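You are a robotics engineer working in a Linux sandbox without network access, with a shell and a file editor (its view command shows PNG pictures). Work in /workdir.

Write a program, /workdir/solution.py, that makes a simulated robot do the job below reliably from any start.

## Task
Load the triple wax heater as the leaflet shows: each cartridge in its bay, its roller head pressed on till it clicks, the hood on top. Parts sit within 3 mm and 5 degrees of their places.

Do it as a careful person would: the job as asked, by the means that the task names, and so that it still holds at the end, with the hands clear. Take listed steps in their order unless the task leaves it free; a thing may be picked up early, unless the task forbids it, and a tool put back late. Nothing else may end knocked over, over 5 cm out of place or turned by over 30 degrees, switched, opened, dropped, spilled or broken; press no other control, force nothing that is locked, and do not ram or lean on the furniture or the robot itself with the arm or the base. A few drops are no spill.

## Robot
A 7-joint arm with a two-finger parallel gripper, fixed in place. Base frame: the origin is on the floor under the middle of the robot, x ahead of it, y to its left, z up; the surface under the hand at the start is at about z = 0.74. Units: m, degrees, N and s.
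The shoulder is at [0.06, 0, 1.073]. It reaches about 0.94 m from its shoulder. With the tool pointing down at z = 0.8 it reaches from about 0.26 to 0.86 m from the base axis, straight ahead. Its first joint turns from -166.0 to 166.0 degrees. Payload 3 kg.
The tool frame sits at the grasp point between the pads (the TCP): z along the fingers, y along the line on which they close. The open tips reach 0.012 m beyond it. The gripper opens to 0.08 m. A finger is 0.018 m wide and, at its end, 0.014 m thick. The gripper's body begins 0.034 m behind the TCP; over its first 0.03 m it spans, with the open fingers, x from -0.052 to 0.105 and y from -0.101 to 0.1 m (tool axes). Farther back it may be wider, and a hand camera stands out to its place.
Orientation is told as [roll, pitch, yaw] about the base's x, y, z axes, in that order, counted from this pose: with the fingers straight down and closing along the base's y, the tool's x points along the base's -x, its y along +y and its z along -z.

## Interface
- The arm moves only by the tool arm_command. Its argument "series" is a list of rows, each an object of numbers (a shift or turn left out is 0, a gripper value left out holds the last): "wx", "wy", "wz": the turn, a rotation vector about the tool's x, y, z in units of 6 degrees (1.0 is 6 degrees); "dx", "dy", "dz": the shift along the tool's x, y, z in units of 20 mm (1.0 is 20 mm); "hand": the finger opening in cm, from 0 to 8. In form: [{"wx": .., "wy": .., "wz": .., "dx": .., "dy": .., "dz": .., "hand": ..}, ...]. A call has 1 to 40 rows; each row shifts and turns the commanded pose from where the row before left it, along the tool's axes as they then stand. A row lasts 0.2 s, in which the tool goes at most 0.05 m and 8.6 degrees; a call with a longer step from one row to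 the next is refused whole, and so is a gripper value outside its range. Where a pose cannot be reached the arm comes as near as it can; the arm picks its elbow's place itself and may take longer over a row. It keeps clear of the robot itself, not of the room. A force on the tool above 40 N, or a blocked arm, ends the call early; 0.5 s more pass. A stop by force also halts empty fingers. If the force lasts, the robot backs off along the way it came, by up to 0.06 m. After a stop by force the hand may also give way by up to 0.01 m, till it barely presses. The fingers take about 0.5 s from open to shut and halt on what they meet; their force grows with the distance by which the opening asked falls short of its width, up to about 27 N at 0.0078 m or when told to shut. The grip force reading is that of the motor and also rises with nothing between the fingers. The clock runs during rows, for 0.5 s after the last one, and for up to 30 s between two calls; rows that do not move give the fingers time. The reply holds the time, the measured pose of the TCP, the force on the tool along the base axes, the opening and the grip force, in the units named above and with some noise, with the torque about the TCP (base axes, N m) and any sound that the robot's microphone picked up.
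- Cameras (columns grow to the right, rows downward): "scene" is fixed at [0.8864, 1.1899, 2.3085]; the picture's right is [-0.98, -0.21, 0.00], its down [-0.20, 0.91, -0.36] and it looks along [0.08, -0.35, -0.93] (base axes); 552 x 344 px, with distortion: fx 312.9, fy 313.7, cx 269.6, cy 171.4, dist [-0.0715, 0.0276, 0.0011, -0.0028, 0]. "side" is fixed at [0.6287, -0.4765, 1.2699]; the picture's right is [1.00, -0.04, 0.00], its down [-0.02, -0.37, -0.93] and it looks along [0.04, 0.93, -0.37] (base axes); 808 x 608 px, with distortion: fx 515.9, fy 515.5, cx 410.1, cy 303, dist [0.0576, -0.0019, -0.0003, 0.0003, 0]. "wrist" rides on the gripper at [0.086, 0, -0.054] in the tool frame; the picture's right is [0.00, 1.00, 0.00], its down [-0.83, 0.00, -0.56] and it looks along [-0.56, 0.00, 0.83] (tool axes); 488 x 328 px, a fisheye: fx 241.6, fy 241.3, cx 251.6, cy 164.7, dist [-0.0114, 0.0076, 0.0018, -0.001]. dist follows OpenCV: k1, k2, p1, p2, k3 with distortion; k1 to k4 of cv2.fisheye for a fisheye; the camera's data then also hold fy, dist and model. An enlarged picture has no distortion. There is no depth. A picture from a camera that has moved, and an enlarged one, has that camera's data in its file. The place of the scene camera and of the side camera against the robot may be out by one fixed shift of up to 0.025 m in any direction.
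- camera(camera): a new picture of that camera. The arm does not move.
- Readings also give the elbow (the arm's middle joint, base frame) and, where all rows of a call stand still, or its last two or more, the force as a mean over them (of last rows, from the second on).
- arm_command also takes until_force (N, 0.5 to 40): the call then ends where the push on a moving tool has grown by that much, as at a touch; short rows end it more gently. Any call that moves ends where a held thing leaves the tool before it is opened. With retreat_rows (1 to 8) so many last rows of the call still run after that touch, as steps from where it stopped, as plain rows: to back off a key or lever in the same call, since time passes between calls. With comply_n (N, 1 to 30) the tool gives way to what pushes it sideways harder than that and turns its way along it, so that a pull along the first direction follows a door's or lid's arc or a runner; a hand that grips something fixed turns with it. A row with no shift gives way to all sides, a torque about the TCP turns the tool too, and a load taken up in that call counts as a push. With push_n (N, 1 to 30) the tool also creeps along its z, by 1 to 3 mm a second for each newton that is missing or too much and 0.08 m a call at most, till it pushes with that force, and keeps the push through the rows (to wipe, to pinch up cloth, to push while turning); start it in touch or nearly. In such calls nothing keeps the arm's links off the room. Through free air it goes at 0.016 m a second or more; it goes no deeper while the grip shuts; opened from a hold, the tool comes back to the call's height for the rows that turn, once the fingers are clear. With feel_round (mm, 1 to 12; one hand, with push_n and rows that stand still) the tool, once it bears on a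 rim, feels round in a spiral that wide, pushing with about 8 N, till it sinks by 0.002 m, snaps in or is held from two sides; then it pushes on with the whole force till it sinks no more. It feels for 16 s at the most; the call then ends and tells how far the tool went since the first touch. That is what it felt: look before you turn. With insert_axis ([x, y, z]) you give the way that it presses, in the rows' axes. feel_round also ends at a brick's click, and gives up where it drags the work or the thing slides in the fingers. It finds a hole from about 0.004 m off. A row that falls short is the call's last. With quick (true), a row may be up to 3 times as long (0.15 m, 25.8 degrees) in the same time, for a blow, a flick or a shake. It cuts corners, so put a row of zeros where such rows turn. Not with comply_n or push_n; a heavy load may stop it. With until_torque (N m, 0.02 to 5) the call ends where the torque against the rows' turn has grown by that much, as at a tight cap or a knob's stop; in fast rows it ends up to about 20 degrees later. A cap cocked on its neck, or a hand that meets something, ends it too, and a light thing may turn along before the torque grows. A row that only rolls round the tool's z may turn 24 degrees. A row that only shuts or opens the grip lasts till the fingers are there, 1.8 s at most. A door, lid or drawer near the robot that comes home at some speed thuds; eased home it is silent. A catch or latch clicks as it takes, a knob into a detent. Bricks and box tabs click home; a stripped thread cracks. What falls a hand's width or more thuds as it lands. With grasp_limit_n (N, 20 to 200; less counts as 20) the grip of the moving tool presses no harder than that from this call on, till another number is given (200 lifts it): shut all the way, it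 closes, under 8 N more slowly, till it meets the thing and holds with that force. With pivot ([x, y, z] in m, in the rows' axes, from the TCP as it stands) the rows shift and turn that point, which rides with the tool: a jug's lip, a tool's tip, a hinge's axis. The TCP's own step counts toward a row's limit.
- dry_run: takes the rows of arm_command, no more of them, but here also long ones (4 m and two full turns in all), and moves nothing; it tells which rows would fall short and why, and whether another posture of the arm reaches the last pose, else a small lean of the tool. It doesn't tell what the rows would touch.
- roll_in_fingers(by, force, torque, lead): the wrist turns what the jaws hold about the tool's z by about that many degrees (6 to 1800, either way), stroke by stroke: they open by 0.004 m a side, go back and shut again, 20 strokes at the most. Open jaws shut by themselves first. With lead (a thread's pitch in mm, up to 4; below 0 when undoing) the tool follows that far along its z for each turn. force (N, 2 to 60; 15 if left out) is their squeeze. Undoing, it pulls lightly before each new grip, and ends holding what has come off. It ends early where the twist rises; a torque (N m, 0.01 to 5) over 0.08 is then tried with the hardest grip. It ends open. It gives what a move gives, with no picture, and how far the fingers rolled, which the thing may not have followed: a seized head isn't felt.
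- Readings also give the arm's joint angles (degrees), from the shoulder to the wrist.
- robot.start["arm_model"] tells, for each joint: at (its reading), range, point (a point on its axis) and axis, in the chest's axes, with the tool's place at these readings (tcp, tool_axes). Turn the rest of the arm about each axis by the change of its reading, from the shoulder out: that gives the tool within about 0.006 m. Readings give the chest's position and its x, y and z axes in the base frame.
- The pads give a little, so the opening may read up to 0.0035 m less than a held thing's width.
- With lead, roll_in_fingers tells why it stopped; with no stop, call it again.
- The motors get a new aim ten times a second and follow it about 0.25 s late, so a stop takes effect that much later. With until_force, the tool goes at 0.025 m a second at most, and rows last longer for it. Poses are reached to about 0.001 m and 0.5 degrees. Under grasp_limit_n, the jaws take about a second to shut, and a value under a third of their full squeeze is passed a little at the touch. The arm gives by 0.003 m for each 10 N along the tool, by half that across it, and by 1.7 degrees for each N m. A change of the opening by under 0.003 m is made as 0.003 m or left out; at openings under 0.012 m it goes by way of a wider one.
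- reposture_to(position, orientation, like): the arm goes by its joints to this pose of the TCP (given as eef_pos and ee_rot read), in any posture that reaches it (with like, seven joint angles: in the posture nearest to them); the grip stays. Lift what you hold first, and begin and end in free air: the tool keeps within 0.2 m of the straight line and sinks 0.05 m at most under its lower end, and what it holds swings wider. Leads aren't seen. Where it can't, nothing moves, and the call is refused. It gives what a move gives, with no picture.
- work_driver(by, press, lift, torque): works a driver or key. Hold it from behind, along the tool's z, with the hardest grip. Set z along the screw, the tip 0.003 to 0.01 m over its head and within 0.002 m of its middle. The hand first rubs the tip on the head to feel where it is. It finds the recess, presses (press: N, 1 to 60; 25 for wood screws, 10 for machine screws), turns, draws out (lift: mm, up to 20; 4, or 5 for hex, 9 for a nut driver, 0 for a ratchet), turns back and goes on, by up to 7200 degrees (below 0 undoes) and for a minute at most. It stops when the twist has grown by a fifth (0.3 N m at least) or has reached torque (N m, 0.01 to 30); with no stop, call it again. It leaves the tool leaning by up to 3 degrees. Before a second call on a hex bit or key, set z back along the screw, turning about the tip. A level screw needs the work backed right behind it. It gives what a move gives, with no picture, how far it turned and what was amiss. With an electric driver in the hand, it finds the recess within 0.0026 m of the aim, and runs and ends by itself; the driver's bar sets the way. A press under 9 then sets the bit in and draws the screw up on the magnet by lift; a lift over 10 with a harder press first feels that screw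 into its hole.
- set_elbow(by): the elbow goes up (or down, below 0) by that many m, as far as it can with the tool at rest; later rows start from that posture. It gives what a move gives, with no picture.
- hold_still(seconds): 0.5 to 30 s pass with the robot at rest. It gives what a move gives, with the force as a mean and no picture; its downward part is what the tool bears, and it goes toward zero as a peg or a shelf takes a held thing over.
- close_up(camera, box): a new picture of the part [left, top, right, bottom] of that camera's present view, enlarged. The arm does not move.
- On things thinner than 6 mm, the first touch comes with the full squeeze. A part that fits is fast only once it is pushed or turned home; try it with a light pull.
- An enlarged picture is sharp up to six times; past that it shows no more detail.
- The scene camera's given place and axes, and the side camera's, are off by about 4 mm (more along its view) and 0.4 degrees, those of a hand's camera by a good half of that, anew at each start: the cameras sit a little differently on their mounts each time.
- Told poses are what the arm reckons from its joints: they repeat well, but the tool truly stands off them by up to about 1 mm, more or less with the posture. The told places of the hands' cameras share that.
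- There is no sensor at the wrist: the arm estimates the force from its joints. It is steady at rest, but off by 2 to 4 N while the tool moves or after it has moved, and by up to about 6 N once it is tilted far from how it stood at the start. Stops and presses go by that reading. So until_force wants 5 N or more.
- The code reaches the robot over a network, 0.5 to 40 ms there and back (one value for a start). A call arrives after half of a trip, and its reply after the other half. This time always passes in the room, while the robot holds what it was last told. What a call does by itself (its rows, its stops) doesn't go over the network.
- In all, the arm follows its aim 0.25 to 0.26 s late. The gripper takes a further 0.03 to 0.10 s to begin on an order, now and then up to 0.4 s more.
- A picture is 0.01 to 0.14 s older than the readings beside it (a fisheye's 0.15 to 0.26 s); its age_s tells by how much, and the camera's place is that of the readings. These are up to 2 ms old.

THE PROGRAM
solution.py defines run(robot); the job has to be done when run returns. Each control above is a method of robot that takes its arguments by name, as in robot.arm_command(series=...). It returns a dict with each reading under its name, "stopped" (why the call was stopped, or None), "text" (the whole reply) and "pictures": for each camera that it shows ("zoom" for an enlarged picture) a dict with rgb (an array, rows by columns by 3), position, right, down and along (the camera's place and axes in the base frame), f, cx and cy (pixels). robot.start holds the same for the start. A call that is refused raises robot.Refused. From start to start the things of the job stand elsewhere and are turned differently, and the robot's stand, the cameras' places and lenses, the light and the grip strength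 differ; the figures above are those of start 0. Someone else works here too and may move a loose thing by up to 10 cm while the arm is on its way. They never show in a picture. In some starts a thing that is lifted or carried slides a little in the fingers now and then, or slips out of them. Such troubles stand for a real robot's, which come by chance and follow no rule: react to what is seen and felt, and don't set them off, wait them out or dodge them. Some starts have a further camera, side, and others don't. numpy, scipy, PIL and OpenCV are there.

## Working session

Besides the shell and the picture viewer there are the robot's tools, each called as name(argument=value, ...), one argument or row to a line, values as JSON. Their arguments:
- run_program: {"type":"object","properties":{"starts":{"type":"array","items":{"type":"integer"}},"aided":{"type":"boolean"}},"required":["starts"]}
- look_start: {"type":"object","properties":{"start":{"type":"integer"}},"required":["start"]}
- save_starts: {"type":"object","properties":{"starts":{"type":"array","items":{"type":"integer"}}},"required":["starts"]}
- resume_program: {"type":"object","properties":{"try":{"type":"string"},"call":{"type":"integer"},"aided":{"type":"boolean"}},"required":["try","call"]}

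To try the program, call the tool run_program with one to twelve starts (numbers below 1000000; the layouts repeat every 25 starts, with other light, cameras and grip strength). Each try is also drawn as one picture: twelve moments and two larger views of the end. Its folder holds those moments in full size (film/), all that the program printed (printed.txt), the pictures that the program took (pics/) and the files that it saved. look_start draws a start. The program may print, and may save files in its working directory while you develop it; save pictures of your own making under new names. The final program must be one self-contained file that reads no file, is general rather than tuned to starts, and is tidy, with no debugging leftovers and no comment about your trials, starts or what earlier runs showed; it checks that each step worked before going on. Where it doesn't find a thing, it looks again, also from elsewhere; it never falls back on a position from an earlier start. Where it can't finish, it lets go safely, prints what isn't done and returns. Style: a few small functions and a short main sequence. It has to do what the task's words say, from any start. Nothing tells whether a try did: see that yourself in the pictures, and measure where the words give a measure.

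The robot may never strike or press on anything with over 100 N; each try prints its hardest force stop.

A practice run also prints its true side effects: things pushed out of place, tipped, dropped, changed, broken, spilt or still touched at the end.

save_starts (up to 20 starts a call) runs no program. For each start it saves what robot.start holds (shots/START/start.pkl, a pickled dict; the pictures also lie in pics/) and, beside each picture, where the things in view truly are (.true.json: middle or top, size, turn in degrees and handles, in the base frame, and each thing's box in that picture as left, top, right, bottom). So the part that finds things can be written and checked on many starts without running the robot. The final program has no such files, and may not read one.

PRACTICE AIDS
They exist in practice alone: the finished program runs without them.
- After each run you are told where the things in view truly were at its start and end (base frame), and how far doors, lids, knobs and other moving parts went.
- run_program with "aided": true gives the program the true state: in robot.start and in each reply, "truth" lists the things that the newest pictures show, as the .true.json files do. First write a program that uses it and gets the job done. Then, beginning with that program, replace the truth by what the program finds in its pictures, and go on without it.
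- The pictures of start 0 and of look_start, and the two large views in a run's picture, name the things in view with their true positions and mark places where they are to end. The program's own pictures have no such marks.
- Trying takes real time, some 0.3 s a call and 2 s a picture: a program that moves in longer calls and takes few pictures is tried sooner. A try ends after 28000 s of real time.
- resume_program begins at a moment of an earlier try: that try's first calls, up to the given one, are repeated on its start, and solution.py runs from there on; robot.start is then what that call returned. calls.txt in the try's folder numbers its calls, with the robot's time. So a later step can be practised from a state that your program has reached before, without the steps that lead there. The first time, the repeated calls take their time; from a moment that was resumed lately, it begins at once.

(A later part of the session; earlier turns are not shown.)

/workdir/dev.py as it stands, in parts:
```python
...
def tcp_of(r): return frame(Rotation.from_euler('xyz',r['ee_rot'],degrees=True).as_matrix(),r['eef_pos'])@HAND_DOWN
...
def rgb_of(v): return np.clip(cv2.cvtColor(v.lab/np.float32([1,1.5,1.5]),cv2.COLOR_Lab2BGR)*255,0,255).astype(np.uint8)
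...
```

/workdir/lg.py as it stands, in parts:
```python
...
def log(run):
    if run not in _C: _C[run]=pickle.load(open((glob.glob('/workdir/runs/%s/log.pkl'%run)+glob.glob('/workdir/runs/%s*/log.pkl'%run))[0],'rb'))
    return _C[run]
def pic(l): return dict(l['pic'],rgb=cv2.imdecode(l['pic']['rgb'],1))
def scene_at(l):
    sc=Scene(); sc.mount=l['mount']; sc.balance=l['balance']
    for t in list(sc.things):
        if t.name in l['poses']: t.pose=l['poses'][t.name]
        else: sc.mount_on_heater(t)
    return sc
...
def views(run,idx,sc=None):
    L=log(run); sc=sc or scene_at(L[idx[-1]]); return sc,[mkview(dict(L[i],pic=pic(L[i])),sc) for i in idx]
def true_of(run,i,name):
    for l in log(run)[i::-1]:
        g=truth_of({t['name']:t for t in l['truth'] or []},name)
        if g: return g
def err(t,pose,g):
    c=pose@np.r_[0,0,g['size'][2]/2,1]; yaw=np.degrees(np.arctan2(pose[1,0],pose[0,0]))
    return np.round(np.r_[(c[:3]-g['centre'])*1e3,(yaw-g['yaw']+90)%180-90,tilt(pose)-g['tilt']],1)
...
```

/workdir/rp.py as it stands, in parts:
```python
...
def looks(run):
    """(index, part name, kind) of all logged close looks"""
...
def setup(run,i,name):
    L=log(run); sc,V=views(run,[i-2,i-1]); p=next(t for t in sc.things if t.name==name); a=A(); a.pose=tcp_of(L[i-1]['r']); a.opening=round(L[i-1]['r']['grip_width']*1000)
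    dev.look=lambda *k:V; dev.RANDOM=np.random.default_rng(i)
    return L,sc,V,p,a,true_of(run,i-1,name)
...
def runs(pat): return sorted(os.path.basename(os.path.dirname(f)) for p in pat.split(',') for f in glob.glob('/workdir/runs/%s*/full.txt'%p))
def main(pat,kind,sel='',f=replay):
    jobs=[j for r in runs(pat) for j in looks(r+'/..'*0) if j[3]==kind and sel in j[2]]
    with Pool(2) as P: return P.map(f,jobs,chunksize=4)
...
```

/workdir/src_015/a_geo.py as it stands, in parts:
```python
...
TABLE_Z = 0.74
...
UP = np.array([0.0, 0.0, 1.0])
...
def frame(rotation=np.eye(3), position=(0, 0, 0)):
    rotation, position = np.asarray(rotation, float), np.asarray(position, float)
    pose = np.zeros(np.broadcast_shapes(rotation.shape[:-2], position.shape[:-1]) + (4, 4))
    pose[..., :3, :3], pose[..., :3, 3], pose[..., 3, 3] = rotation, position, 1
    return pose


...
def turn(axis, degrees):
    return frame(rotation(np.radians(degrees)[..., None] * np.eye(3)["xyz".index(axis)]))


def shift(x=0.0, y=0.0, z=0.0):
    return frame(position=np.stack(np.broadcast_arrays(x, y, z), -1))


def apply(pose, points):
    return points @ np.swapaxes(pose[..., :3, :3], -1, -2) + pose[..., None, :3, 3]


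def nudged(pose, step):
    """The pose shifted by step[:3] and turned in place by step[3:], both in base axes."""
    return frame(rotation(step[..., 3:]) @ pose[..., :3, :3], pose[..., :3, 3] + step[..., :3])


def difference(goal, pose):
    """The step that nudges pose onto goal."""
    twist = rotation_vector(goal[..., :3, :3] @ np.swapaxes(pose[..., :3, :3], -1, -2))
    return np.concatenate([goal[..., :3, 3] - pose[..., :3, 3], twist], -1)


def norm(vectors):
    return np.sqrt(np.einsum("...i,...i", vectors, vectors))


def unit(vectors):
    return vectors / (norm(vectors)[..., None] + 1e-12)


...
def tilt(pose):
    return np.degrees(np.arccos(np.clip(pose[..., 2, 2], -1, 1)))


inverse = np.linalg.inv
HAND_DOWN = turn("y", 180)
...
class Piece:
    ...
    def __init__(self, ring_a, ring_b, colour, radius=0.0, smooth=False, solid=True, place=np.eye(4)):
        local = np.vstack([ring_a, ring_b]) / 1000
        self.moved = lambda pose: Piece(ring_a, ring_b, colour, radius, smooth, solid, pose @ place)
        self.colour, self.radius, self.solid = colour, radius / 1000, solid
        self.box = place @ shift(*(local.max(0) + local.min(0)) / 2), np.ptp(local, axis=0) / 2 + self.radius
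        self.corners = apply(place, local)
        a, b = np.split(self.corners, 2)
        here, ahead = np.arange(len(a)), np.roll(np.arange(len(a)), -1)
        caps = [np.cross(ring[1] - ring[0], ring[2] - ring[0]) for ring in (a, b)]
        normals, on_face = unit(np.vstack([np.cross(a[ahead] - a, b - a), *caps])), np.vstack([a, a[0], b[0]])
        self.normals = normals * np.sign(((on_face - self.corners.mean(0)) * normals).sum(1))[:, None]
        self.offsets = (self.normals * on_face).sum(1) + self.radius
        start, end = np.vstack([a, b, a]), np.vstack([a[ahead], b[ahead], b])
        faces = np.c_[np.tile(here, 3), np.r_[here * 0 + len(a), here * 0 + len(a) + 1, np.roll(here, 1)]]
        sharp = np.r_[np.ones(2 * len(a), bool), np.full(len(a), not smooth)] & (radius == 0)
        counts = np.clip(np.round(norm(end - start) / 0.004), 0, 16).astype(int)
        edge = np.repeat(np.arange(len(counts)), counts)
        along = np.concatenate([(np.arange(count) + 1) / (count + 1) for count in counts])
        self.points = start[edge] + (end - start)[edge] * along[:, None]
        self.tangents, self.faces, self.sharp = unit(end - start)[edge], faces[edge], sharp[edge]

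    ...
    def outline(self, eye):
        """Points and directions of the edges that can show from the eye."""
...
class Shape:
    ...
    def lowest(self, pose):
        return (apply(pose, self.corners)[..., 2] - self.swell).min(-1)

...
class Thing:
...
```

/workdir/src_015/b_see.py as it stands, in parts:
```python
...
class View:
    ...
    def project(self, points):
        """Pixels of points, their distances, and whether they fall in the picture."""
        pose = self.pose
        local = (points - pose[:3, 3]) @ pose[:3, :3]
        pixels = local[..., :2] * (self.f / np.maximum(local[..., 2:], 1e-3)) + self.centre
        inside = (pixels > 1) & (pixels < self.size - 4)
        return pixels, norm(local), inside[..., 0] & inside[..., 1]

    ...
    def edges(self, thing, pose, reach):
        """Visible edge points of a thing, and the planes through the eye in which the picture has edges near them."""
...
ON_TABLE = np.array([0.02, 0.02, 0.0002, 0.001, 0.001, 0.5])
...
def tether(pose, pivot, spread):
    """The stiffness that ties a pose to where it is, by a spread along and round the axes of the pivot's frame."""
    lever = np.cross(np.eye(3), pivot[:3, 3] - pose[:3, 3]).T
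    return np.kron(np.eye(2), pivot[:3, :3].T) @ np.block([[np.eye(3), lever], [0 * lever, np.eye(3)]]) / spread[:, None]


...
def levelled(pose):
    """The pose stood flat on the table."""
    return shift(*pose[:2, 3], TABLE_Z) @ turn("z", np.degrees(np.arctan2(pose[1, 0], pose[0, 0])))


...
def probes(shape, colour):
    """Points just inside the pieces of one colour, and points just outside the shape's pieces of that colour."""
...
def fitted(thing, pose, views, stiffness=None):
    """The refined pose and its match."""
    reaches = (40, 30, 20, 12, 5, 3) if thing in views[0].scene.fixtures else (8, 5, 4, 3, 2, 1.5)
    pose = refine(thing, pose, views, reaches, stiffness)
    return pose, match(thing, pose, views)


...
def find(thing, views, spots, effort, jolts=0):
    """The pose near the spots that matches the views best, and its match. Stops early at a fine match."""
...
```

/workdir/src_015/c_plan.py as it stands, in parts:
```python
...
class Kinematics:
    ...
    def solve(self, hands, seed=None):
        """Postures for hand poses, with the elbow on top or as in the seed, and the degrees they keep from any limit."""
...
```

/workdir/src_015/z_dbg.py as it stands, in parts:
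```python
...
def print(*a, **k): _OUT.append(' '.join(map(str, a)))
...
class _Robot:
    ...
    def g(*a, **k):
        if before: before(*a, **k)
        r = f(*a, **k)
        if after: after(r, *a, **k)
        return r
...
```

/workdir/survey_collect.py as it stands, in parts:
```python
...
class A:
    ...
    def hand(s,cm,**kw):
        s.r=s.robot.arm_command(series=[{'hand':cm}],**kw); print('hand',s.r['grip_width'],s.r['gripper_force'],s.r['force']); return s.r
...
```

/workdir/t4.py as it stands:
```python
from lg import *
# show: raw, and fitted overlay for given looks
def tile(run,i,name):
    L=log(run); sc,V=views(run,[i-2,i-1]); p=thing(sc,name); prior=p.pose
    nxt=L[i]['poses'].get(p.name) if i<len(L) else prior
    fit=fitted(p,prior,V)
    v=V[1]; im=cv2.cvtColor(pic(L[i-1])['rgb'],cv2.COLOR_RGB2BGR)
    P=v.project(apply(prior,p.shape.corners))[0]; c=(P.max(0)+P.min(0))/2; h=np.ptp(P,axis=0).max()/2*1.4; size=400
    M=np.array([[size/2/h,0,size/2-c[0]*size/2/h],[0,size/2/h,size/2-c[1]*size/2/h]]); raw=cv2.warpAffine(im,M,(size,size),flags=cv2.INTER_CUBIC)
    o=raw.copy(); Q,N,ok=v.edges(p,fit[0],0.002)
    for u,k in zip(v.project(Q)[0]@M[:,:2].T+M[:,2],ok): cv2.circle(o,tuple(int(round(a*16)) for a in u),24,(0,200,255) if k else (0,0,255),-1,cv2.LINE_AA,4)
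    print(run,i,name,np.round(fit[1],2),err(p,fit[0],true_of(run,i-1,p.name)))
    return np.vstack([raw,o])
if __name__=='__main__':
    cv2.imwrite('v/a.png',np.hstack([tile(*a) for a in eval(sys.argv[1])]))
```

```bash
cd /workdir && cat > t5.py <<'E'
from rp import *
def f(job):
    run,i,name,kind=job; L,sc,V,p,a,g=setup(run,i,name); out=[]
    if g['tilt']>30: return None
    t0=time.process_time()
    spot=apply(p.pose, probes(p.shape, p.shape.colours[0])[0]).mean(0)
    r=find(p,V,[spot],6,5); out.append((err(p,r[0],g),np.round(r[1],2),round(time.process_time()-t0,1)))
    # upright hypothesis
    t0=time.process_time()
    lv=min((TABLE_Z,TABLE_Z+.009),key=lambda z:abs(z-p.shape.lowest(p.pose)))
    up=shift(z=lv-TABLE_Z)@levelled(p.pose); st=tether(up,up,ON_TABLE)
    fits=[fitted(p,shift(x,y)@up,V,st) for x,y in [(0,0)]+[(.006*np.cos(k),.006*np.sin(k)) for k in np.arange(6)*1.047]]
    r=max(fits,key=lambda f:sum(f[1])); out.append((err(p,r[0],g),np.round(r[1],2),round(time.process_time()-t0,1)))
    return job,out
for r in main('015','loose','head',f):
    if r: print(r[0][:3],*r[1])
E
python3 t5.py | sed 's/array//g'
```

```text
('015_start1', 94, 'wide head') (([-2. , -1.2,  5. , -0.3,  5.5]), ([0.57, 0.76]), 0.9) (([-0.7, -0.5,  0.6, -0.1,  0. ]), ([0.65, 0.79]), 0.4)
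('015_start1', 110, 'narrow head') (([-1.7,  0.3,  2.7,  0.2,  0.1]), ([0.78, 0.82]), 0.3) (([-0.2,  0.9,  0.6,  0.3,  0. ]), ([0.82, 0.8 ]), 0.3)
('015_start1', 132, 'medium head') (([-1.7,  0.3,  3.5,  0.1,  0.7]), ([0.76, 0.81]), 0.4) (([-0.1,  0.3,  0.6,  0. ,  0. ]), ([0.78, 0.77]), 0.3)
('015_start2', 62, 'wide head') (([ 1.2,  0.2,  4.3, -0.6, 11.6]), ([0.7 , 0.77]), 0.6) (([ 1.1,  0.2,  0.5, -0.4,  0. ]), ([0.75, 0.82]), 0.4)
('015_start2', 75, 'wide head') (([-0.3,  0.3,  3.5, -0.9,  3.2]), ([0.67, 0.76]), 0.7) (([ 0.5, -0. ,  0.5,  0.1,  0. ]), ([0.73, 0.82]), 0.4)
('015_start2', 98, 'narrow head') (([ 0.5,  0.7,  0.9, -0.2,  0.1]), ([0.81, 0.8 ]), 0.4) (([ 0.6,  0.8,  0.5, -0.1,  0. ]), ([0.82, 0.8 ]), 0.4)
('015_start2', 112, 'medium head') (([ 0.7,  0.2,  1.5, -0.1,  0.8]), ([0.78, 0.81]), 0.4) (([ 1.2,  0.4,  0.5, -0.1,  0. ]), ([0.8, 0.8]), 0.3)
('015_start3', 63, 'wide head') (([ 0. , -1.6,  4.6, -0.1,  0.4]), ([0.7 , 0.83]), 0.5) (([ 0.8, -0.2,  0.6, -0.4,  0. ]), ([0.77, 0.83]), 0.4)
('015_start3', 79, 'narrow head') (([2.9, 2. , 2.5, 0.2, 0.5]), ([0.78, 0.83]), 0.4) (([ 1.5,  1.5,  0.6, -0. ,  0. ]), ([0.82, 0.82]), 0.3)
('015_start3', 91, 'medium head') (([-1.9, -0.8,  4. , -0.3,  0.8]), ([0.74, 0.84]), 0.7) (([-0.1, -0. ,  0.6, -0.2,  0. ]), ([0.78, 0.8 ]), 0.3)
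('015_start3', 99, 'medium head') (([ 3.1,  2.8,  2.7, -0.2,  0.5]), ([0.74, 0.86]), 0.4) (([ 1.2,  2.1,  0.6, -0.2,  0. ]), ([0.8 , 0.85]), 0.4)
('015_start4', 67, 'wide head') (([ 0. , -1.7,  4.7, -0.1,  0.3]), ([0.59, 0.82]), 0.9) (([-0.4, -0.3,  0.6,  0.3,  0. ]), ([0.66, 0.81]), 0.3)
('015_start4', 83, 'narrow head') (([ 0.9, -1.9,  2.8,  0.1,  0.3]), ([0.76, 0.82]), 0.3) (([ 0.6, -0.4,  0.6,  0.1,  0. ]), ([0.81, 0.81]), 0.3)
('015_start4', 85, 'narrow head') (([-0.3, -0.2,  1.2,  0.2,  0.7]), ([0.81, 0.91]), 0.3) (([-0. , -0.1,  0.5,  0.2,  0. ]), ([0.81, 0.91]), 0.2)
('015_start4', 87, 'narrow head') (([ 0.8, -1.7,  2.8,  0.2,  0.2]), ([0.78, 0.83]), 0.3) (([ 0.5, -0.1,  0.6,  0.2,  0. ]), ([0.8 , 0.81]), 0.2)
('015_start4', 99, 'medium head') (([-1.9, -0.9,  3.1,  0.2,  0.7]), ([0.71, 0.81]), 0.4) (([-0.4, -0.3,  0.6, -0.1,  0. ]), ([0.75, 0.77]), 0.4)
```

```bash
cd /workdir && cat > t6.py <<'E'
from rp import *
def tile(run,i,name,size=640):
    L,sc,V,p,a,g=setup(run,i,name)
    up=levelled(p.pose); st=tether(up,up,ON_TABLE)
    fits=[fitted(p,shift(x,y)@up,V,st) for x,y in [(0,0)]+[(.006*np.cos(k),.006*np.sin(k)) for k in np.arange(6)*1.047]]
    pose=max(fits,key=lambda f:sum(f[1]))[0]
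    v=V[1]; im=cv2.cvtColor(pic(L[i-1])['rgb'],cv2.COLOR_RGB2BGR); print(g['size'],im.shape,v.f)
    P=v.project(apply(pose,p.shape.corners))[0]; c=(P.max(0)+P.min(0))/2; h=np.ptp(P,axis=0).max()/2*1.2
    M=np.array([[size/2/h,0,size/4+40-c[0]*size/2/h],[0,size/2/h,size/2-c[1]*size/2/h]]); raw=cv2.warpAffine(im,M,(size//2+80,size),flags=cv2.INTER_CUBIC)
    o=raw.copy(); Q,N,ok=v.edges(p,pose,0.002)
    for u,k in zip(v.project(Q)[0]@M[:,:2].T+M[:,2],ok): cv2.circle(o,tuple(int(round(a*16)) for a in u),24,(0,200,255) if k else (0,0,255),-1,cv2.LINE_AA,4)
    return np.vstack([raw,o])
cv2.imwrite('v/a.png',np.hstack([tile(*a) for a in [('015_start1',94,'wide head'),('015_start1',110,'narrow head'),('015_start1',132,'medium head'),('015_start4',85,'narrow head')]]))
E
python3 t6.py
```

```text
[0.054, 0.024, 0.035] (488, 488, 3) 582.1
[0.054, 0.024, 0.035] (488, 488, 3) 574.3
[0.054, 0.024, 0.035] (488, 488, 3) 585.2
[0.054, 0.024, 0.035] (488, 488, 3) 603.6
```

View /workdir/v/a.png

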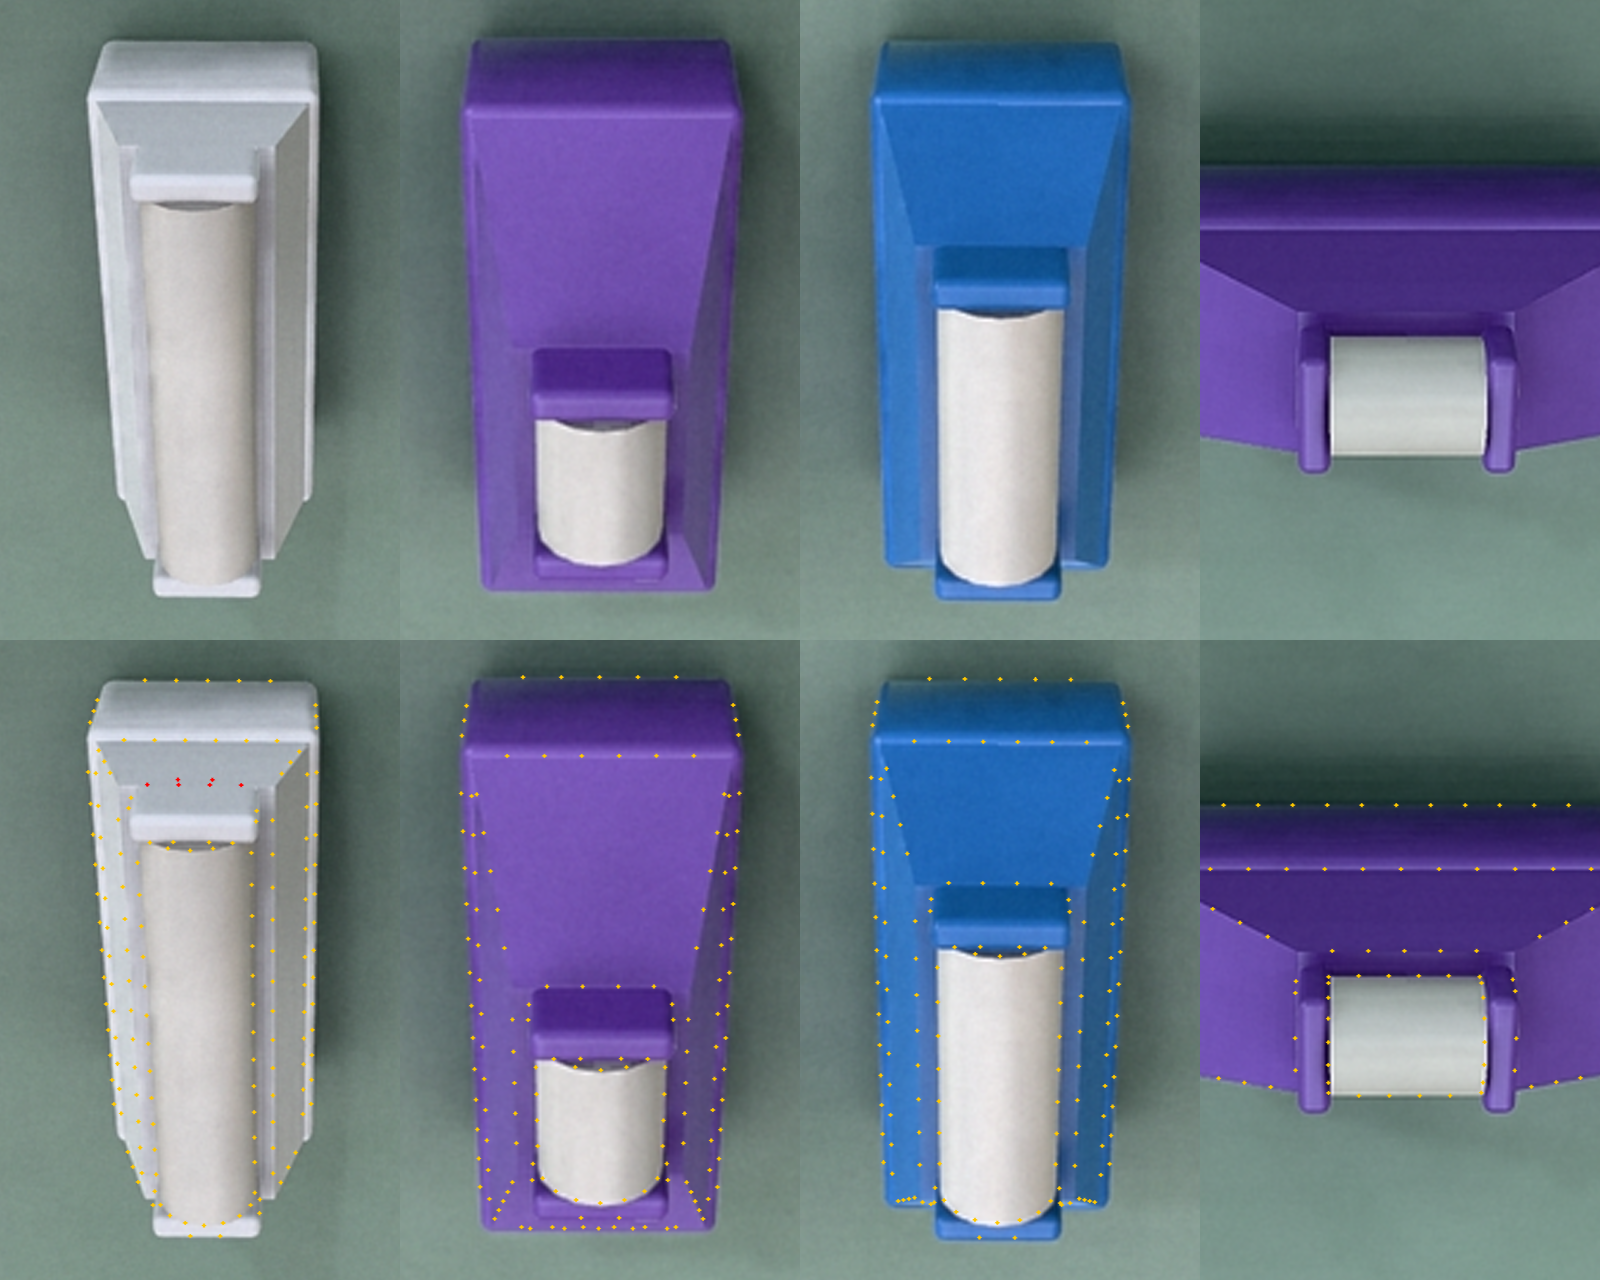

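```bash
cd /workdir && cat > t7.py <<'E'
from rp import *
for r in runs(sys.argv[1]):
  for run,i,name,kind in looks(r):
    if kind!='held': continue
    L=log(run); l=L[i-1]; hand=tcp_of(l['r']); g=true_of(run,i-1,name); pose=hand@inverse(l['held'][1])
    c=(pose@np.r_[0,0,g['size'][2]/2,1])[:3]; d=(np.array(g['centre'])-c)@hand[:3,:3]*1e3
    if norm(d)>float(sys.argv[2]) or abs(g['tilt']-tilt(pose))>float(sys.argv[2]): print(run,i,name,'w',l['r']['grip_width'],'true-prior in hand',d.round(1),'tilt true %.1f prior %.1f'%(g['tilt'],tilt(pose)),'lean %.0f'%tilt(hand@HAND_DOWN))
E
python3 t7.py 015 2.5
```

```text
015_start1 96 wide head w 0.0227 true-prior in hand [-0.5 -0.4  8. ] tilt true 3.0 prior 0.4 lean 3
015_start1 112 narrow head w 0.0235 true-prior in hand [-2.   1.   2.4] tilt true 8.0 prior 0.1 lean 0
015_start1 114 narrow head w 0.0235 true-prior in hand [-2.   0.5  0.6] tilt true 8.0 prior 0.2 lean 0
015_start1 134 medium head w 0.0232 true-prior in hand [-2.1 -0.1  4.4] tilt true 11.0 prior 0.3 lean 0
015_start1 136 medium head w 0.0232 true-prior in hand [-2.3 -1.   1.2] tilt true 1.0 prior 0.5 lean 11
015_start2 30 honey cartridge w 0.0252 true-prior in hand [ 2.7 -0.5 -0.4] tilt true 0.0 prior 0.5 lean 0
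015_start2 32 honey cartridge w 0.0252 true-prior in hand [ 2.1  0.1 -2.4] tilt true 0.0 prior 0.2 lean 0
015_start2 58 wide head w 0.0536 true-prior in hand [-1.1  0.8  2.3] tilt true 24.0 prior 15.1 lean 36
015_start2 77 wide head w 0.0237 true-prior in hand [-0.9 -0.9  2.9] tilt true 8.0 prior 0.1 lean 9
015_start2 79 wide head w 0.0237 true-prior in hand [-0.3 -0.2  0.5] tilt true 6.0 prior 0.3 lean 3
015_start2 81 wide head w 0.0237 true-prior in hand [-0.1 -0.5  0.7] tilt true 6.0 prior 0.2 lean 2
015_start2 91 narrow head w 0.0536 true-prior in hand [ 5.6 -0.8  5. ] tilt true 20.0 prior 18.3 lean 57
015_start2 108 medium head w 0.0536 true-prior in hand [-0.9  0.5  0.8] tilt true 27.0 prior 23.9 lean 36
015_start3 37 rose cartridge w 0.0249 true-prior in hand [-1.3  0.2  2.1] tilt true 2.0 prior 0.2 lean 33
015_start3 77 narrow head w 0.0534 true-prior in hand [-1.7  0.5  2. ] tilt true 18.0 prior 17.9 lean 57
015_start4 77 narrow head w 0.0552 true-prior in hand [ 2.4 -0.1 -3.5] tilt true 100.0 prior 99.9 lean 29
015_start4 101 medium head w 0.0235 true-prior in hand [-4.5  0.1  3.9] tilt true 10.0 prior 0.0 lean 15
015_start4 103 medium head w 0.0235 true-prior in hand [-3.3  0.2  1.9] tilt true 2.0 prior 0.1 lean 3
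015_start4 105 medium head w 0.0235 true-prior in hand [-3.7  0.1  1.9] tilt true 2.0 prior 0.1 lean 3
```

```bash
cd /workdir && cat > t8.py <<'E'
from rp import *
# held fits from a prior that is disturbed like a slide
SP=np.array(eval(os.environ.get('SP','[0.0005,0.002,0.006,0.003,0.12,0.003]'))); N=int(os.environ.get('N',12)); MG=float(os.environ.get('MG',.03)); STOP=float(os.environ.get('STOP',.88))
def f(job):
    run,i,name,kind=job; L,sc,V,p,a,g=setup(run,i,name); R=np.random.default_rng(i); out=[]
    hand=a.pose; level=unit(np.cross(hand[:3,1],UP)); pivot=frame(np.c_[level,hand[:3,1],np.cross(level,hand[:3,1])],hand[:3,3])
    base=hand@inverse(L[i-1]['held'][1])
    for k in range(3):
        t0=time.process_time()
        D=np.eye(4) if k==0 else pivot@shift(z=R.uniform(0.003,0.008)*np.sign(pivot[2,2]))@turn('y',R.uniform(-9,9))@inverse(pivot)
        p.pose=D@base; st=tether(p.pose,pivot,SP); fit=fitted(p,p.pose,V,st); first=sum(fit[1])
        for _ in range(N):
            if fit[1][1]<STOP:
                o=fitted(p,nudged(fit[0],np.linalg.solve(st,R.normal(size=6))),V,st)
                if sum(o[1])>max(sum(fit[1]),first+MG): fit=o
        out.append((job,err(p,fit[0],g),fit[1],time.process_time()-t0,k,g['tilt']))
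    return out
if __name__=='__main__':
    R=sum(main(sys.argv[1],'held',sys.argv[2],f),[]); E=np.array([r[1] for r in R]); thr=float(os.environ.get('THR',3))
    for job,e,q,t,note,tl in R:
        if norm(e[:3])>thr or abs(e[4])>thr or (abs(e[3])>thr and abs(tl-90)>2): print(job[0],'L%d'%job[1],job[2],'t%.0f'%tl,e,'q%.2f %.2f'%q,'%.1fs'%t,note)
    print(len(R),'median |d|',np.median(norm(E[:,:3])).round(2),'90%',np.percentile(norm(E[:,:3]),90).round(2),'max',norm(E[:,:3]).max().round(2),'tilt90',np.percentile(abs(E[:,4]),90).round(2),'max',abs(E[:,4]).max(),'cpu %.1f'%np.mean([r[3] for r in R]))
E
time python3 t8.py 015 head
```

```text
015_start1 L92 wide head t21 [  0.6  -2.4   4.1  -0.2 -17.1] q0.65 0.74 0.6s 2
015_start1 L104 narrow head t100 [  1.4  -0.6   8.1   0.2 -31.2] q0.78 0.55 0.7s 1
015_start1 L112 narrow head t8 [ 1.9 -1.1  1.1  0.4 -7.9] q0.73 0.75 1.0s 0
015_start1 L112 narrow head t8 [ 1.7 -0.9  0.9  0.3 -7.4] q0.74 0.75 0.8s 1
015_start1 L112 narrow head t8 [ 2.1 -1.3  1.2  0.4 -7.7] q0.73 0.75 0.8s 2
015_start1 L114 narrow head t8 [ 2.  -1.1  0.6  0.4 -7.6] q0.78 0.78 1.1s 0
015_start1 L114 narrow head t8 [ 2.2 -1.4  0.8  0.2 -7.5] q0.77 0.78 0.7s 1
015_start1 L114 narrow head t8 [ 2.2 -0.9  0.7  0.6 -7.9] q0.78 0.78 0.6s 2
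015_start2 L58 wide head t24 [  1.9  -2.4   4.   -0.2 -19.3] q0.46 0.65 0.5s 1
015_start2 L58 wide head t24 [  1.8  -1.9   4.   -0.2 -19.1] q0.47 0.67 0.5s 2
015_start2 L60 wide head t23 [  0.1   0.9   4.2  -0.  -16.9] q0.50 0.71 0.6s 0
015_start2 L60 wide head t23 [-0.1  3.   0.2 -0.1  0.2] q0.37 0.89 0.4s 1
015_start2 L60 wide head t23 [  1.3  -2.9   4.4  -0.1 -18.1] q0.46 0.66 0.5s 2
015_start2 L73 wide head t20 [  2.5  -0.8   2.8   0.3 -13.9] q0.68 0.77 0.5s 1
015_start2 L79 wide head t6 [-0.3 -0.3  0.4  0.4 -4.8] q0.63 0.71 0.9s 0
015_start2 L79 wide head t6 [-0.   0.2  0.2  0.4 -5.6] q0.62 0.72 0.5s 1
015_start2 L81 wide head t6 [-0.6  0.3  0.7  1.  -5.9] q0.62 0.73 1.0s 0
015_start2 L81 wide head t6 [-0.7 -0.2  3.   1.1  2.8] q0.64 0.69 0.6s 2
015_start2 L91 narrow head t20 [  3.4  -3.6  -1.    0.2 -16.7] q0.69 0.53 0.6s 0
015_start2 L91 narrow head t20 [  3.2  -3.6   0.2  -0.5 -16.5] q0.70 0.51 0.5s 1
015_start2 L91 narrow head t20 [  3.5  -3.7  -1.7  -0.2 -17.3] q0.69 0.53 0.4s 2
015_start2 L110 medium head t27 [ 1.   3.3 -0.3  0.6  0.2] q0.86 0.88 0.5s 0
015_start2 L110 medium head t27 [ 0.7  3.8 -0.3 -0.3  0.1] q0.86 0.89 0.3s 1
015_start3 L67 wide head t1 [0.5 2.  2.1 0.6 5.9] q0.52 0.74 0.8s 2
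015_start3 L73 narrow head t99 [ 2.9  0.1  1.1 -0.2 -0.6] q0.83 0.92 0.2s 2
015_start3 L101 medium head t1 [ 0.4  1.3 -6.3 -0.  14. ] q0.81 0.82 0.8s 2
015_start4 L61 wide head t100 [-2.6 -1.6  0.6 -0.7 -0.1] q0.19 0.91 0.1s 1
015_start4 L101 medium head t10 [-2.2  1.3  2.1 -0.6  1.4] q0.68 0.87 1.2s 0
015_start4 L105 medium head t2 [-2.7  2.3  2.1 -0.7 -1.7] q0.66 0.87 1.4s 0
015_start4 L105 medium head t2 [-3.3  2.8  2.4 -1.1 -0.8] q0.67 0.86 0.9s 2
141 median |d| 1.92 90% 3.46 max 8.24 tilt90 7.6 max 31.2 cpu 0.5
real	0m46.798s
user	1m21.954s
sys	0m3.191s
```

```bash
cd /workdir && python3 t4.py "[('015_start2',58,'wide'),('015_start2',91,'narrow'),('015_start1',112,'narrow'),('015_start4',105,'medium')]"
```

```text
015_start2 58 wide [0.37 0.93] [ 0.2  4.4 -0.1  0.6 -1.2]
015_start2 91 narrow [0.68 0.53] [  3.6  -3.7  -1.4   0.9 -17.4]
015_start1 112 narrow [0.79 0.9 ] [ 1.1 -1.1  0.5 -0.   1.1]
015_start4 105 medium [0.66 0.88] [-2.9  2.4  2.3 -0.7  0.2]
```

View /workdir/v/a.png

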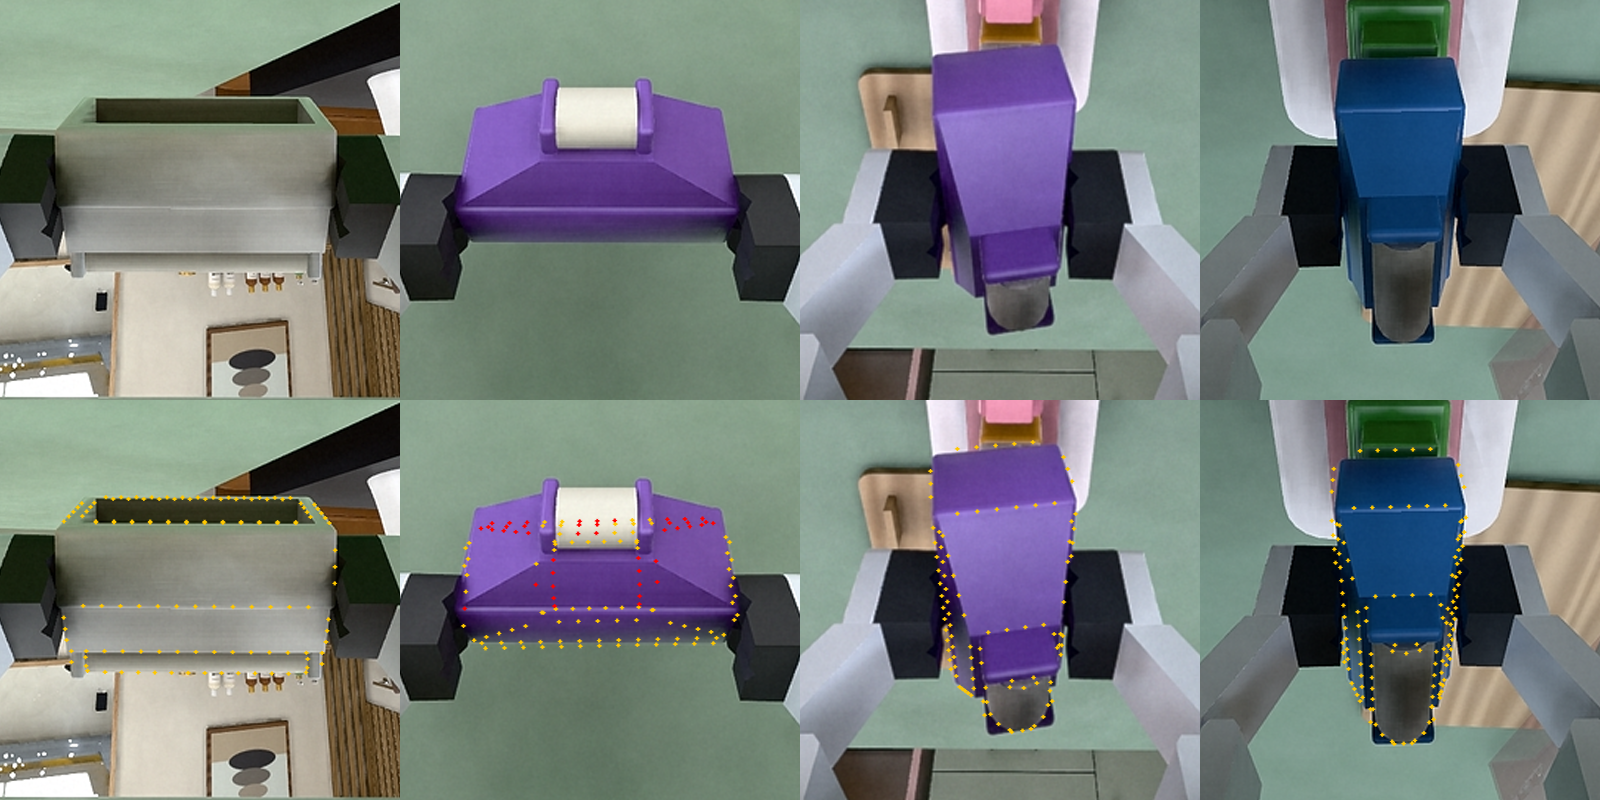

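```bash
cd /workdir && cat > t8.py <<'E'
from rp import *
# held fits from a prior that is disturbed like a slide
SP=np.array(eval(os.environ.get('SP','[0.001,0.002,0.004,0.02,0.1,0.005]'))); N=int(os.environ.get('N',10)); MG=float(os.environ.get('MG',.03)); STOP=float(os.environ.get('STOP',.88))
def f(job):
    run,i,name,kind=job; L,sc,V,p,a,g=setup(run,i,name); R=np.random.default_rng(i); out=[]
    hand=a.pose; level=unit(np.cross(hand[:3,1],UP)); pivot=frame(np.c_[level,hand[:3,1],np.cross(level,hand[:3,1])],hand[:3,3])
    base=hand@inverse(L[i-1]['held'][1]); dn=-np.sign(pivot[2,2])
    for k in range(2):
        t0=time.process_time()
        D=np.eye(4) if k==0 else pivot@turn('y',R.uniform(-20,20))@shift(z=-R.uniform(0.003,0.008)*dn)@inverse(pivot)
        p.pose=D@base; st=tether(p.pose,pivot,SP); fit=fitted(p,p.pose,V,st); first=sum(fit[1])
        if fit[1][1]<STOP:
            for pose in [shift(z=-s)@pivot@turn('y',an)@inverse(pivot)@p.pose for s in (0,.004,.008) for an in range(-40,41,10)]:
                o=fitted(p,pose,V,st)
                if sum(o[1])>max(sum(fit[1]),first+MG): fit=o
        for _ in range(N):
            if fit[1][1]<STOP:
                o=fitted(p,nudged(fit[0],np.linalg.solve(st,R.normal(size=6))),V,st)
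                if sum(o[1])>max(sum(fit[1]),first+MG): fit=o
        out.append((job,err(p,fit[0],g),fit[1],time.process_time()-t0,k,g['tilt']))
    return out
if __name__=='__main__':
    R=sum(main(sys.argv[1],'held',sys.argv[2],f),[]); E=np.array([r[1] for r in R]); thr=float(os.environ.get('THR',3))
    for job,e,q,t,note,tl in R:
        if norm(e[:3])>thr or abs(e[4])>thr or (abs(e[3])>thr and abs(tl-90)>2): print(job[0],'L%d'%job[1],job[2],'t%.0f'%tl,e,'q%.2f %.2f'%q,'%.1fs'%t,note)
    print(len(R),'median |d|',np.median(norm(E[:,:3])).round(2),'90%',np.percentile(norm(E[:,:3]),90).round(2),'max',norm(E[:,:3]).max().round(2),'tilt90',np.percentile(abs(E[:,4]),90).round(2),'max',abs(E[:,4]).max(),'cpu %.1f'%np.mean([r[3] for r in R]))
E
time python3 t8.py 015 head; sed -i 's|counts = np.clip(np.round(norm(end - start) / 0.004), 0, 16).astype(int)|counts = np.clip(np.round(47 * np.sqrt(norm(end - start)) - 1), 0, 16).astype(int)|' src/a_geo.py; python3 t8.py 015 head
```

```text
015_start2 L58 wide head t24 [ 0.9  3.  -0.  -0.2 -1.1] q0.36 0.91 1.5s 1
015_start2 L77 wide head t8 [ 0.5  1.9 -2.5  0.1  0.5] q0.69 0.83 2.8s 0
015_start2 L77 wide head t8 [ 0.4  1.9 -2.4 -0.   0.6] q0.69 0.83 2.5s 1
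015_start2 L91 narrow head t20 [  3.2  -3.5   1.4   0.1 -16.8] q0.71 0.53 2.4s 0
015_start2 L91 narrow head t20 [ 4.2 -4.5  2.  -0.1 -3.3] q0.66 0.53 2.3s 1
015_start2 L110 medium head t27 [ 0.6  4.  -0.3 -0.  -0.1] q0.87 0.90 2.0s 0
015_start2 L110 medium head t27 [ 0.6  3.9 -0.3  0.1  0. ] q0.87 0.90 1.7s 1
015_start3 L65 wide head t0 [ 1.7  0.5 -9.2  0.5 32. ] q0.72 0.73 2.7s 0
015_start3 L67 wide head t1 [ 1.8  0.7 -4.9  2.1 24.5] q0.64 0.73 2.9s 0
015_start3 L73 narrow head t99 [ 2.9  0.   1.1 -0.2 -0.4] q0.83 0.92 0.2s 0
015_start3 L73 narrow head t99 [ 2.9  0.   1.1 -0.2 -0.3] q0.83 0.93 0.1s 1
015_start4 L71 wide head t2 [ 0.7 -0.4  0.3  1.2 12.2] q0.61 0.74 2.1s 1
015_start4 L105 medium head t2 [-2.8  2.3  2.1 -0.7 -0.7] q0.66 0.88 0.4s 0
94 median |d| 1.92 90% 3.1 max 9.37 tilt90 1.27 max 32.0 cpu 1.4
015_start2 L58 wide head t24 [ 0.5  3.9 -0.1 -0.3 -1. ] q0.36 0.92 1.9s 0
015_start2 L60 wide head t23 [-0.6  3.7  0.2  0.  -0.2] q0.37 0.90 1.4s 0
015_start2 L60 wide head t23 [-0.6  4.   0.1 -0.5  0.4] q0.37 0.90 1.2s 1
015_start2 L77 wide head t8 [ 0.3  1.8 -2.4  0.2  0.2] q0.69 0.82 2.9s 0
015_start2 L77 wide head t8 [ 0.4  1.9 -2.5  0.1  0.5] q0.69 0.82 2.6s 1
015_start2 L91 narrow head t20 [  2.7  -3.2   1.6   0.6 -16.5] q0.74 0.52 2.4s 0
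015_start2 L91 narrow head t20 [ 4.2 -4.6  3.1 -0.1 -2.8] q0.65 0.52 2.4s 1
015_start2 L110 medium head t27 [ 0.6  4.  -0.3 -0.  -0.1] q0.87 0.91 1.7s 0
015_start2 L110 medium head t27 [ 0.6  4.  -0.3  0.1  0. ] q0.87 0.91 1.7s 1
015_start3 L65 wide head t0 [ 1.9  0.3 -9.8  0.6 33.7] q0.71 0.75 2.9s 0
015_start3 L67 wide head t1 [ 1.8  1.1 -8.2  0.9 29.8] q0.65 0.75 1.9s 0
015_start3 L103 medium head t1 [ 0.8  0.8 -6.2 -0.2 17.6] q0.82 0.81 1.8s 1
015_start4 L69 wide head t2 [ 2.  -0.4 -6.2  0.  28.7] q0.65 0.74 2.2s 0
015_start4 L71 wide head t2 [ 2.1 -1.1 -1.5  0.2 16.4] q0.64 0.73 2.8s 0
94 median |d| 1.96 90% 3.88 max 9.99 tilt90 1.89 max 33.7 cpu 1.2
real	1m16.014s
user	2m23.536s
sys	0m4.409s
```

```bash
cd /workdir && cat > t9.py <<'E'
from rp import *
L,sc,V,p,a,g=setup('015_start2',91,'narrow head'); hand=a.pose; base=hand@inverse(L[90]['held'][1])
level=unit(np.cross(hand[:3,1],UP)); pivot=frame(np.c_[level,hand[:3,1],np.cross(level,hand[:3,1])],hand[:3,3])
print(pivot.round(2), g['tilt'], tilt(base))
res=[]
for an in (0,-38,38):
    pose=pivot@turn('y',an)@inverse(pivot)@base; c=(pose@np.r_[0,0,.0175,1])[:3]; pose=frame(position=g['centre']-c)@pose
    f=fitted(p,pose,V); d=difference(inverse(pivot)@f[0],inverse(pivot)@base); print(an,tilt(pose).round(),np.round(f[1],2),err(p,f[0],g),(d[:3]*1e3).round(1),(d[3:]*57.3).round(1))
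print('origin in pivot',((inverse(pivot)@base)[:3,3]*1e3).round(1), 'tcp in part', (L[90]['held'][1][:3,3]*1e3).round(1))
E
python3 t9.py
```

```text
[[ 0.64  0.77  0.    0.4 ]
 [-0.77  0.64  0.   -0.26]
 [ 0.   -0.    1.    0.84]
 [ 0.    0.    0.    1.  ]] 20 18.300355428482607
0 18.0 [0.83 0.93] [-0.2  0.5 -1.5 -0.4 -0.5] [-7.4 -0.7  0.6] [ 0.1 -1.2 -0.4]
-38 56.0 [0.83 0.93] [-0.2  0.5 -1.5 -0.4 -0.4] [-7.4 -0.7  0.5] [ 0.1 -1.3 -0.4]
38 20.0 [0.56 0.55] [ 0.4 -0.4 -2.1 -0.8  3.3] [-19.1  -0.5   0.4] [ 0.9 41.6 -0.5]
origin in pivot [ -4.8   0.  -19.3] tcp in part [ 0.  10.6 16.8]
```

```bash
cd /workdir && cat > t8.py <<'E'
from rp import *
# held fits from a prior that is disturbed like a slide
SP=np.array(eval(os.environ.get('SP','[0.005,0.001,0.005,0.02,0.1,0.005]'))); N=int(os.environ.get('N',25)); MG=float(os.environ.get('MG',.02)); STOP=float(os.environ.get('STOP',.9)); CW=float(os.environ.get('CW',.3))
mer=lambda f:CW*f[1][0]+f[1][1]
def f(job):
    run,i,name,kind=job; L,sc,V,p,a,g=setup(run,i,name); R=np.random.default_rng(i); out=[]
    hand=a.pose; pivot=hand
    base=hand@inverse(L[i-1]['held'][1])
    for k in range(2):
        t0=time.process_time()
        D=np.eye(4) if k==0 else pivot@turn('y',R.uniform(-9,9))@turn('y',(b:=R.uniform(0,360)))@shift(z=R.uniform(0.003,0.008))@turn('y',-b)@inverse(pivot)
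        p.pose=D@base; st=tether(p.pose,pivot,SP); fit=f0=fitted(p,p.pose,V,st)
        for n in range(N):
            if fit[1][1]<STOP:
                o=fitted(p,nudged(p.pose if n%2 else fit[0],np.linalg.solve(st,R.normal(size=6))),V,st)
                if mer(o)>max(mer(fit),mer(f0)+MG): fit=o
        out.append((job,err(p,fit[0],g),fit[1],time.process_time()-t0,k,g['tilt']))
    return out
if __name__=='__main__':
    R=sum(main(sys.argv[1],'held',sys.argv[2],f),[]); E=np.array([r[1] for r in R]); thr=float(os.environ.get('THR',3))
    for job,e,q,t,note,tl in R:
        if norm(e[:3])>thr or abs(e[4])>thr or (abs(e[3])>thr and abs(tl-90)>2): print(job[0],'L%d'%job[1],job[2],'t%.0f'%tl,e,'q%.2f %.2f'%q,'%.1fs'%t,note)
    print(len(R),'median |d|',np.median(norm(E[:,:3])).round(2),'90%',np.percentile(norm(E[:,:3]),90).round(2),'max',norm(E[:,:3]).max().round(2),'tilt90',np.percentile(abs(E[:,4]),90).round(2),'max',abs(E[:,4]).max(),'cpu %.1f'%np.mean([r[3] for r in R]))
E
time python3 t8.py 015 head; CW=0.6 python3 t8.py 015 head
```

```text
015_start2 L58 wide head t24 [ 0.4  4.  -0.   0.  -1.7] q0.37 0.92 0.2s 0
015_start2 L58 wide head t24 [ 0.3  4.2 -0.   0.  -1.6] q0.37 0.92 0.1s 1
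015_start2 L60 wide head t23 [-0.4  3.6  0.3  0.  -0.4] q0.38 0.90 0.2s 0
015_start2 L60 wide head t23 [-0.5  3.8  0.3  0.  -0.7] q0.38 0.90 1.2s 1
015_start2 L81 wide head t6 [ 0.2  1.6 -0.6  1.2 -3.3] q0.65 0.76 1.9s 1
015_start2 L108 medium head t27 [ 0.1  3.5 -0.1  0.2 -0. ] q0.89 0.91 0.2s 0
015_start2 L108 medium head t27 [ 0.2  3.4 -0.1  0.2  0.1] q0.89 0.91 0.0s 1
015_start2 L110 medium head t27 [ 0.6  4.  -0.3  0.2  0. ] q0.87 0.90 0.1s 0
015_start2 L110 medium head t27 [ 0.7  3.9 -0.3  0.4  0.2] q0.87 0.90 0.4s 1
015_start3 L73 narrow head t99 [ 2.9  0.   1.1 -0.2  0.1] q0.82 0.94 0.1s 1
94 median |d| 1.82 90% 2.97 max 4.21 tilt90 1.07 max 3.3 cpu 0.9
015_start2 L58 wide head t24 [ 0.4  4.  -0.   0.  -1.7] q0.37 0.92 0.2s 0
015_start2 L58 wide head t24 [ 0.3  4.2 -0.   0.  -1.6] q0.37 0.92 0.1s 1
015_start2 L60 wide head t23 [-0.4  3.6  0.3  0.  -0.4] q0.38 0.90 0.1s 0
015_start2 L60 wide head t23 [-0.5  3.8  0.3  0.  -0.7] q0.38 0.90 1.1s 1
015_start2 L77 wide head t8 [ 0.3  1.8 -2.4  0.2  0.2] q0.69 0.82 1.7s 0
015_start2 L81 wide head t6 [ 0.2  1.6 -0.6  1.2 -3.3] q0.65 0.76 2.0s 1
015_start2 L108 medium head t27 [ 0.1  3.5 -0.1  0.2 -0. ] q0.89 0.91 0.2s 0
015_start2 L108 medium head t27 [ 0.2  3.4 -0.1  0.2  0.1] q0.89 0.91 0.1s 1
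015_start2 L110 medium head t27 [ 0.6  4.  -0.3  0.2  0. ] q0.87 0.90 0.2s 0
015_start2 L110 medium head t27 [ 0.7  3.9 -0.3  0.4  0.2] q0.87 0.90 0.5s 1
015_start3 L73 narrow head t99 [ 2.9  0.   1.1 -0.2  0.1] q0.82 0.94 0.1s 1
94 median |d| 1.73 90% 3.0 max 4.21 tilt90 1.0 max 3.3 cpu 1.0
real	0m54.864s
user	1m37.248s
sys	0m3.420s
```

```bash
cd /workdir && cat > t10.py <<'E'
from rp import *
tiles=[]
for run in runs('015'):
    L=log(run); sc,V=views(run,[1],scene_at(L[30])); v=V[0]; im=rgb_of(v); c=v.project(v.hand.pose[None,:3,3])[0][0]
    h=Thing('h',v.hand.shape,v.hand.pose); eye=v.pose[:3,3]; le=(eye-h.pose[:3,3])@h.pose[:3,:3]
    S=5; M=np.array([[S,0,800-380*S],[0,S,170-S*280.]]); o=cv2.warpAffine(im,M,(1600,400),flags=cv2.INTER_CUBIC)
    for pc in h.shape.pieces[:6]:
        for u in v.project(apply(h.pose,pc.outline(le)[0]))[0]@M[:,:2].T+M[:,2]: cv2.circle(o,tuple(int(round(a*16)) for a in u),28,(0,200,255),-1,cv2.LINE_AA,4)
    tiles.append(o); print(c,L[1]['r']['grip_width'])
cv2.imwrite('v/a.png',np.vstack(tiles[:3]))
E
python3 t10.py
```

```text
[371.01716397 332.62026142] 0.0799
[378.75214741 333.08773764] 0.0799
[382.64100439 338.40563981] 0.0801
[386.32804424 334.98951251] 0.0801
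```

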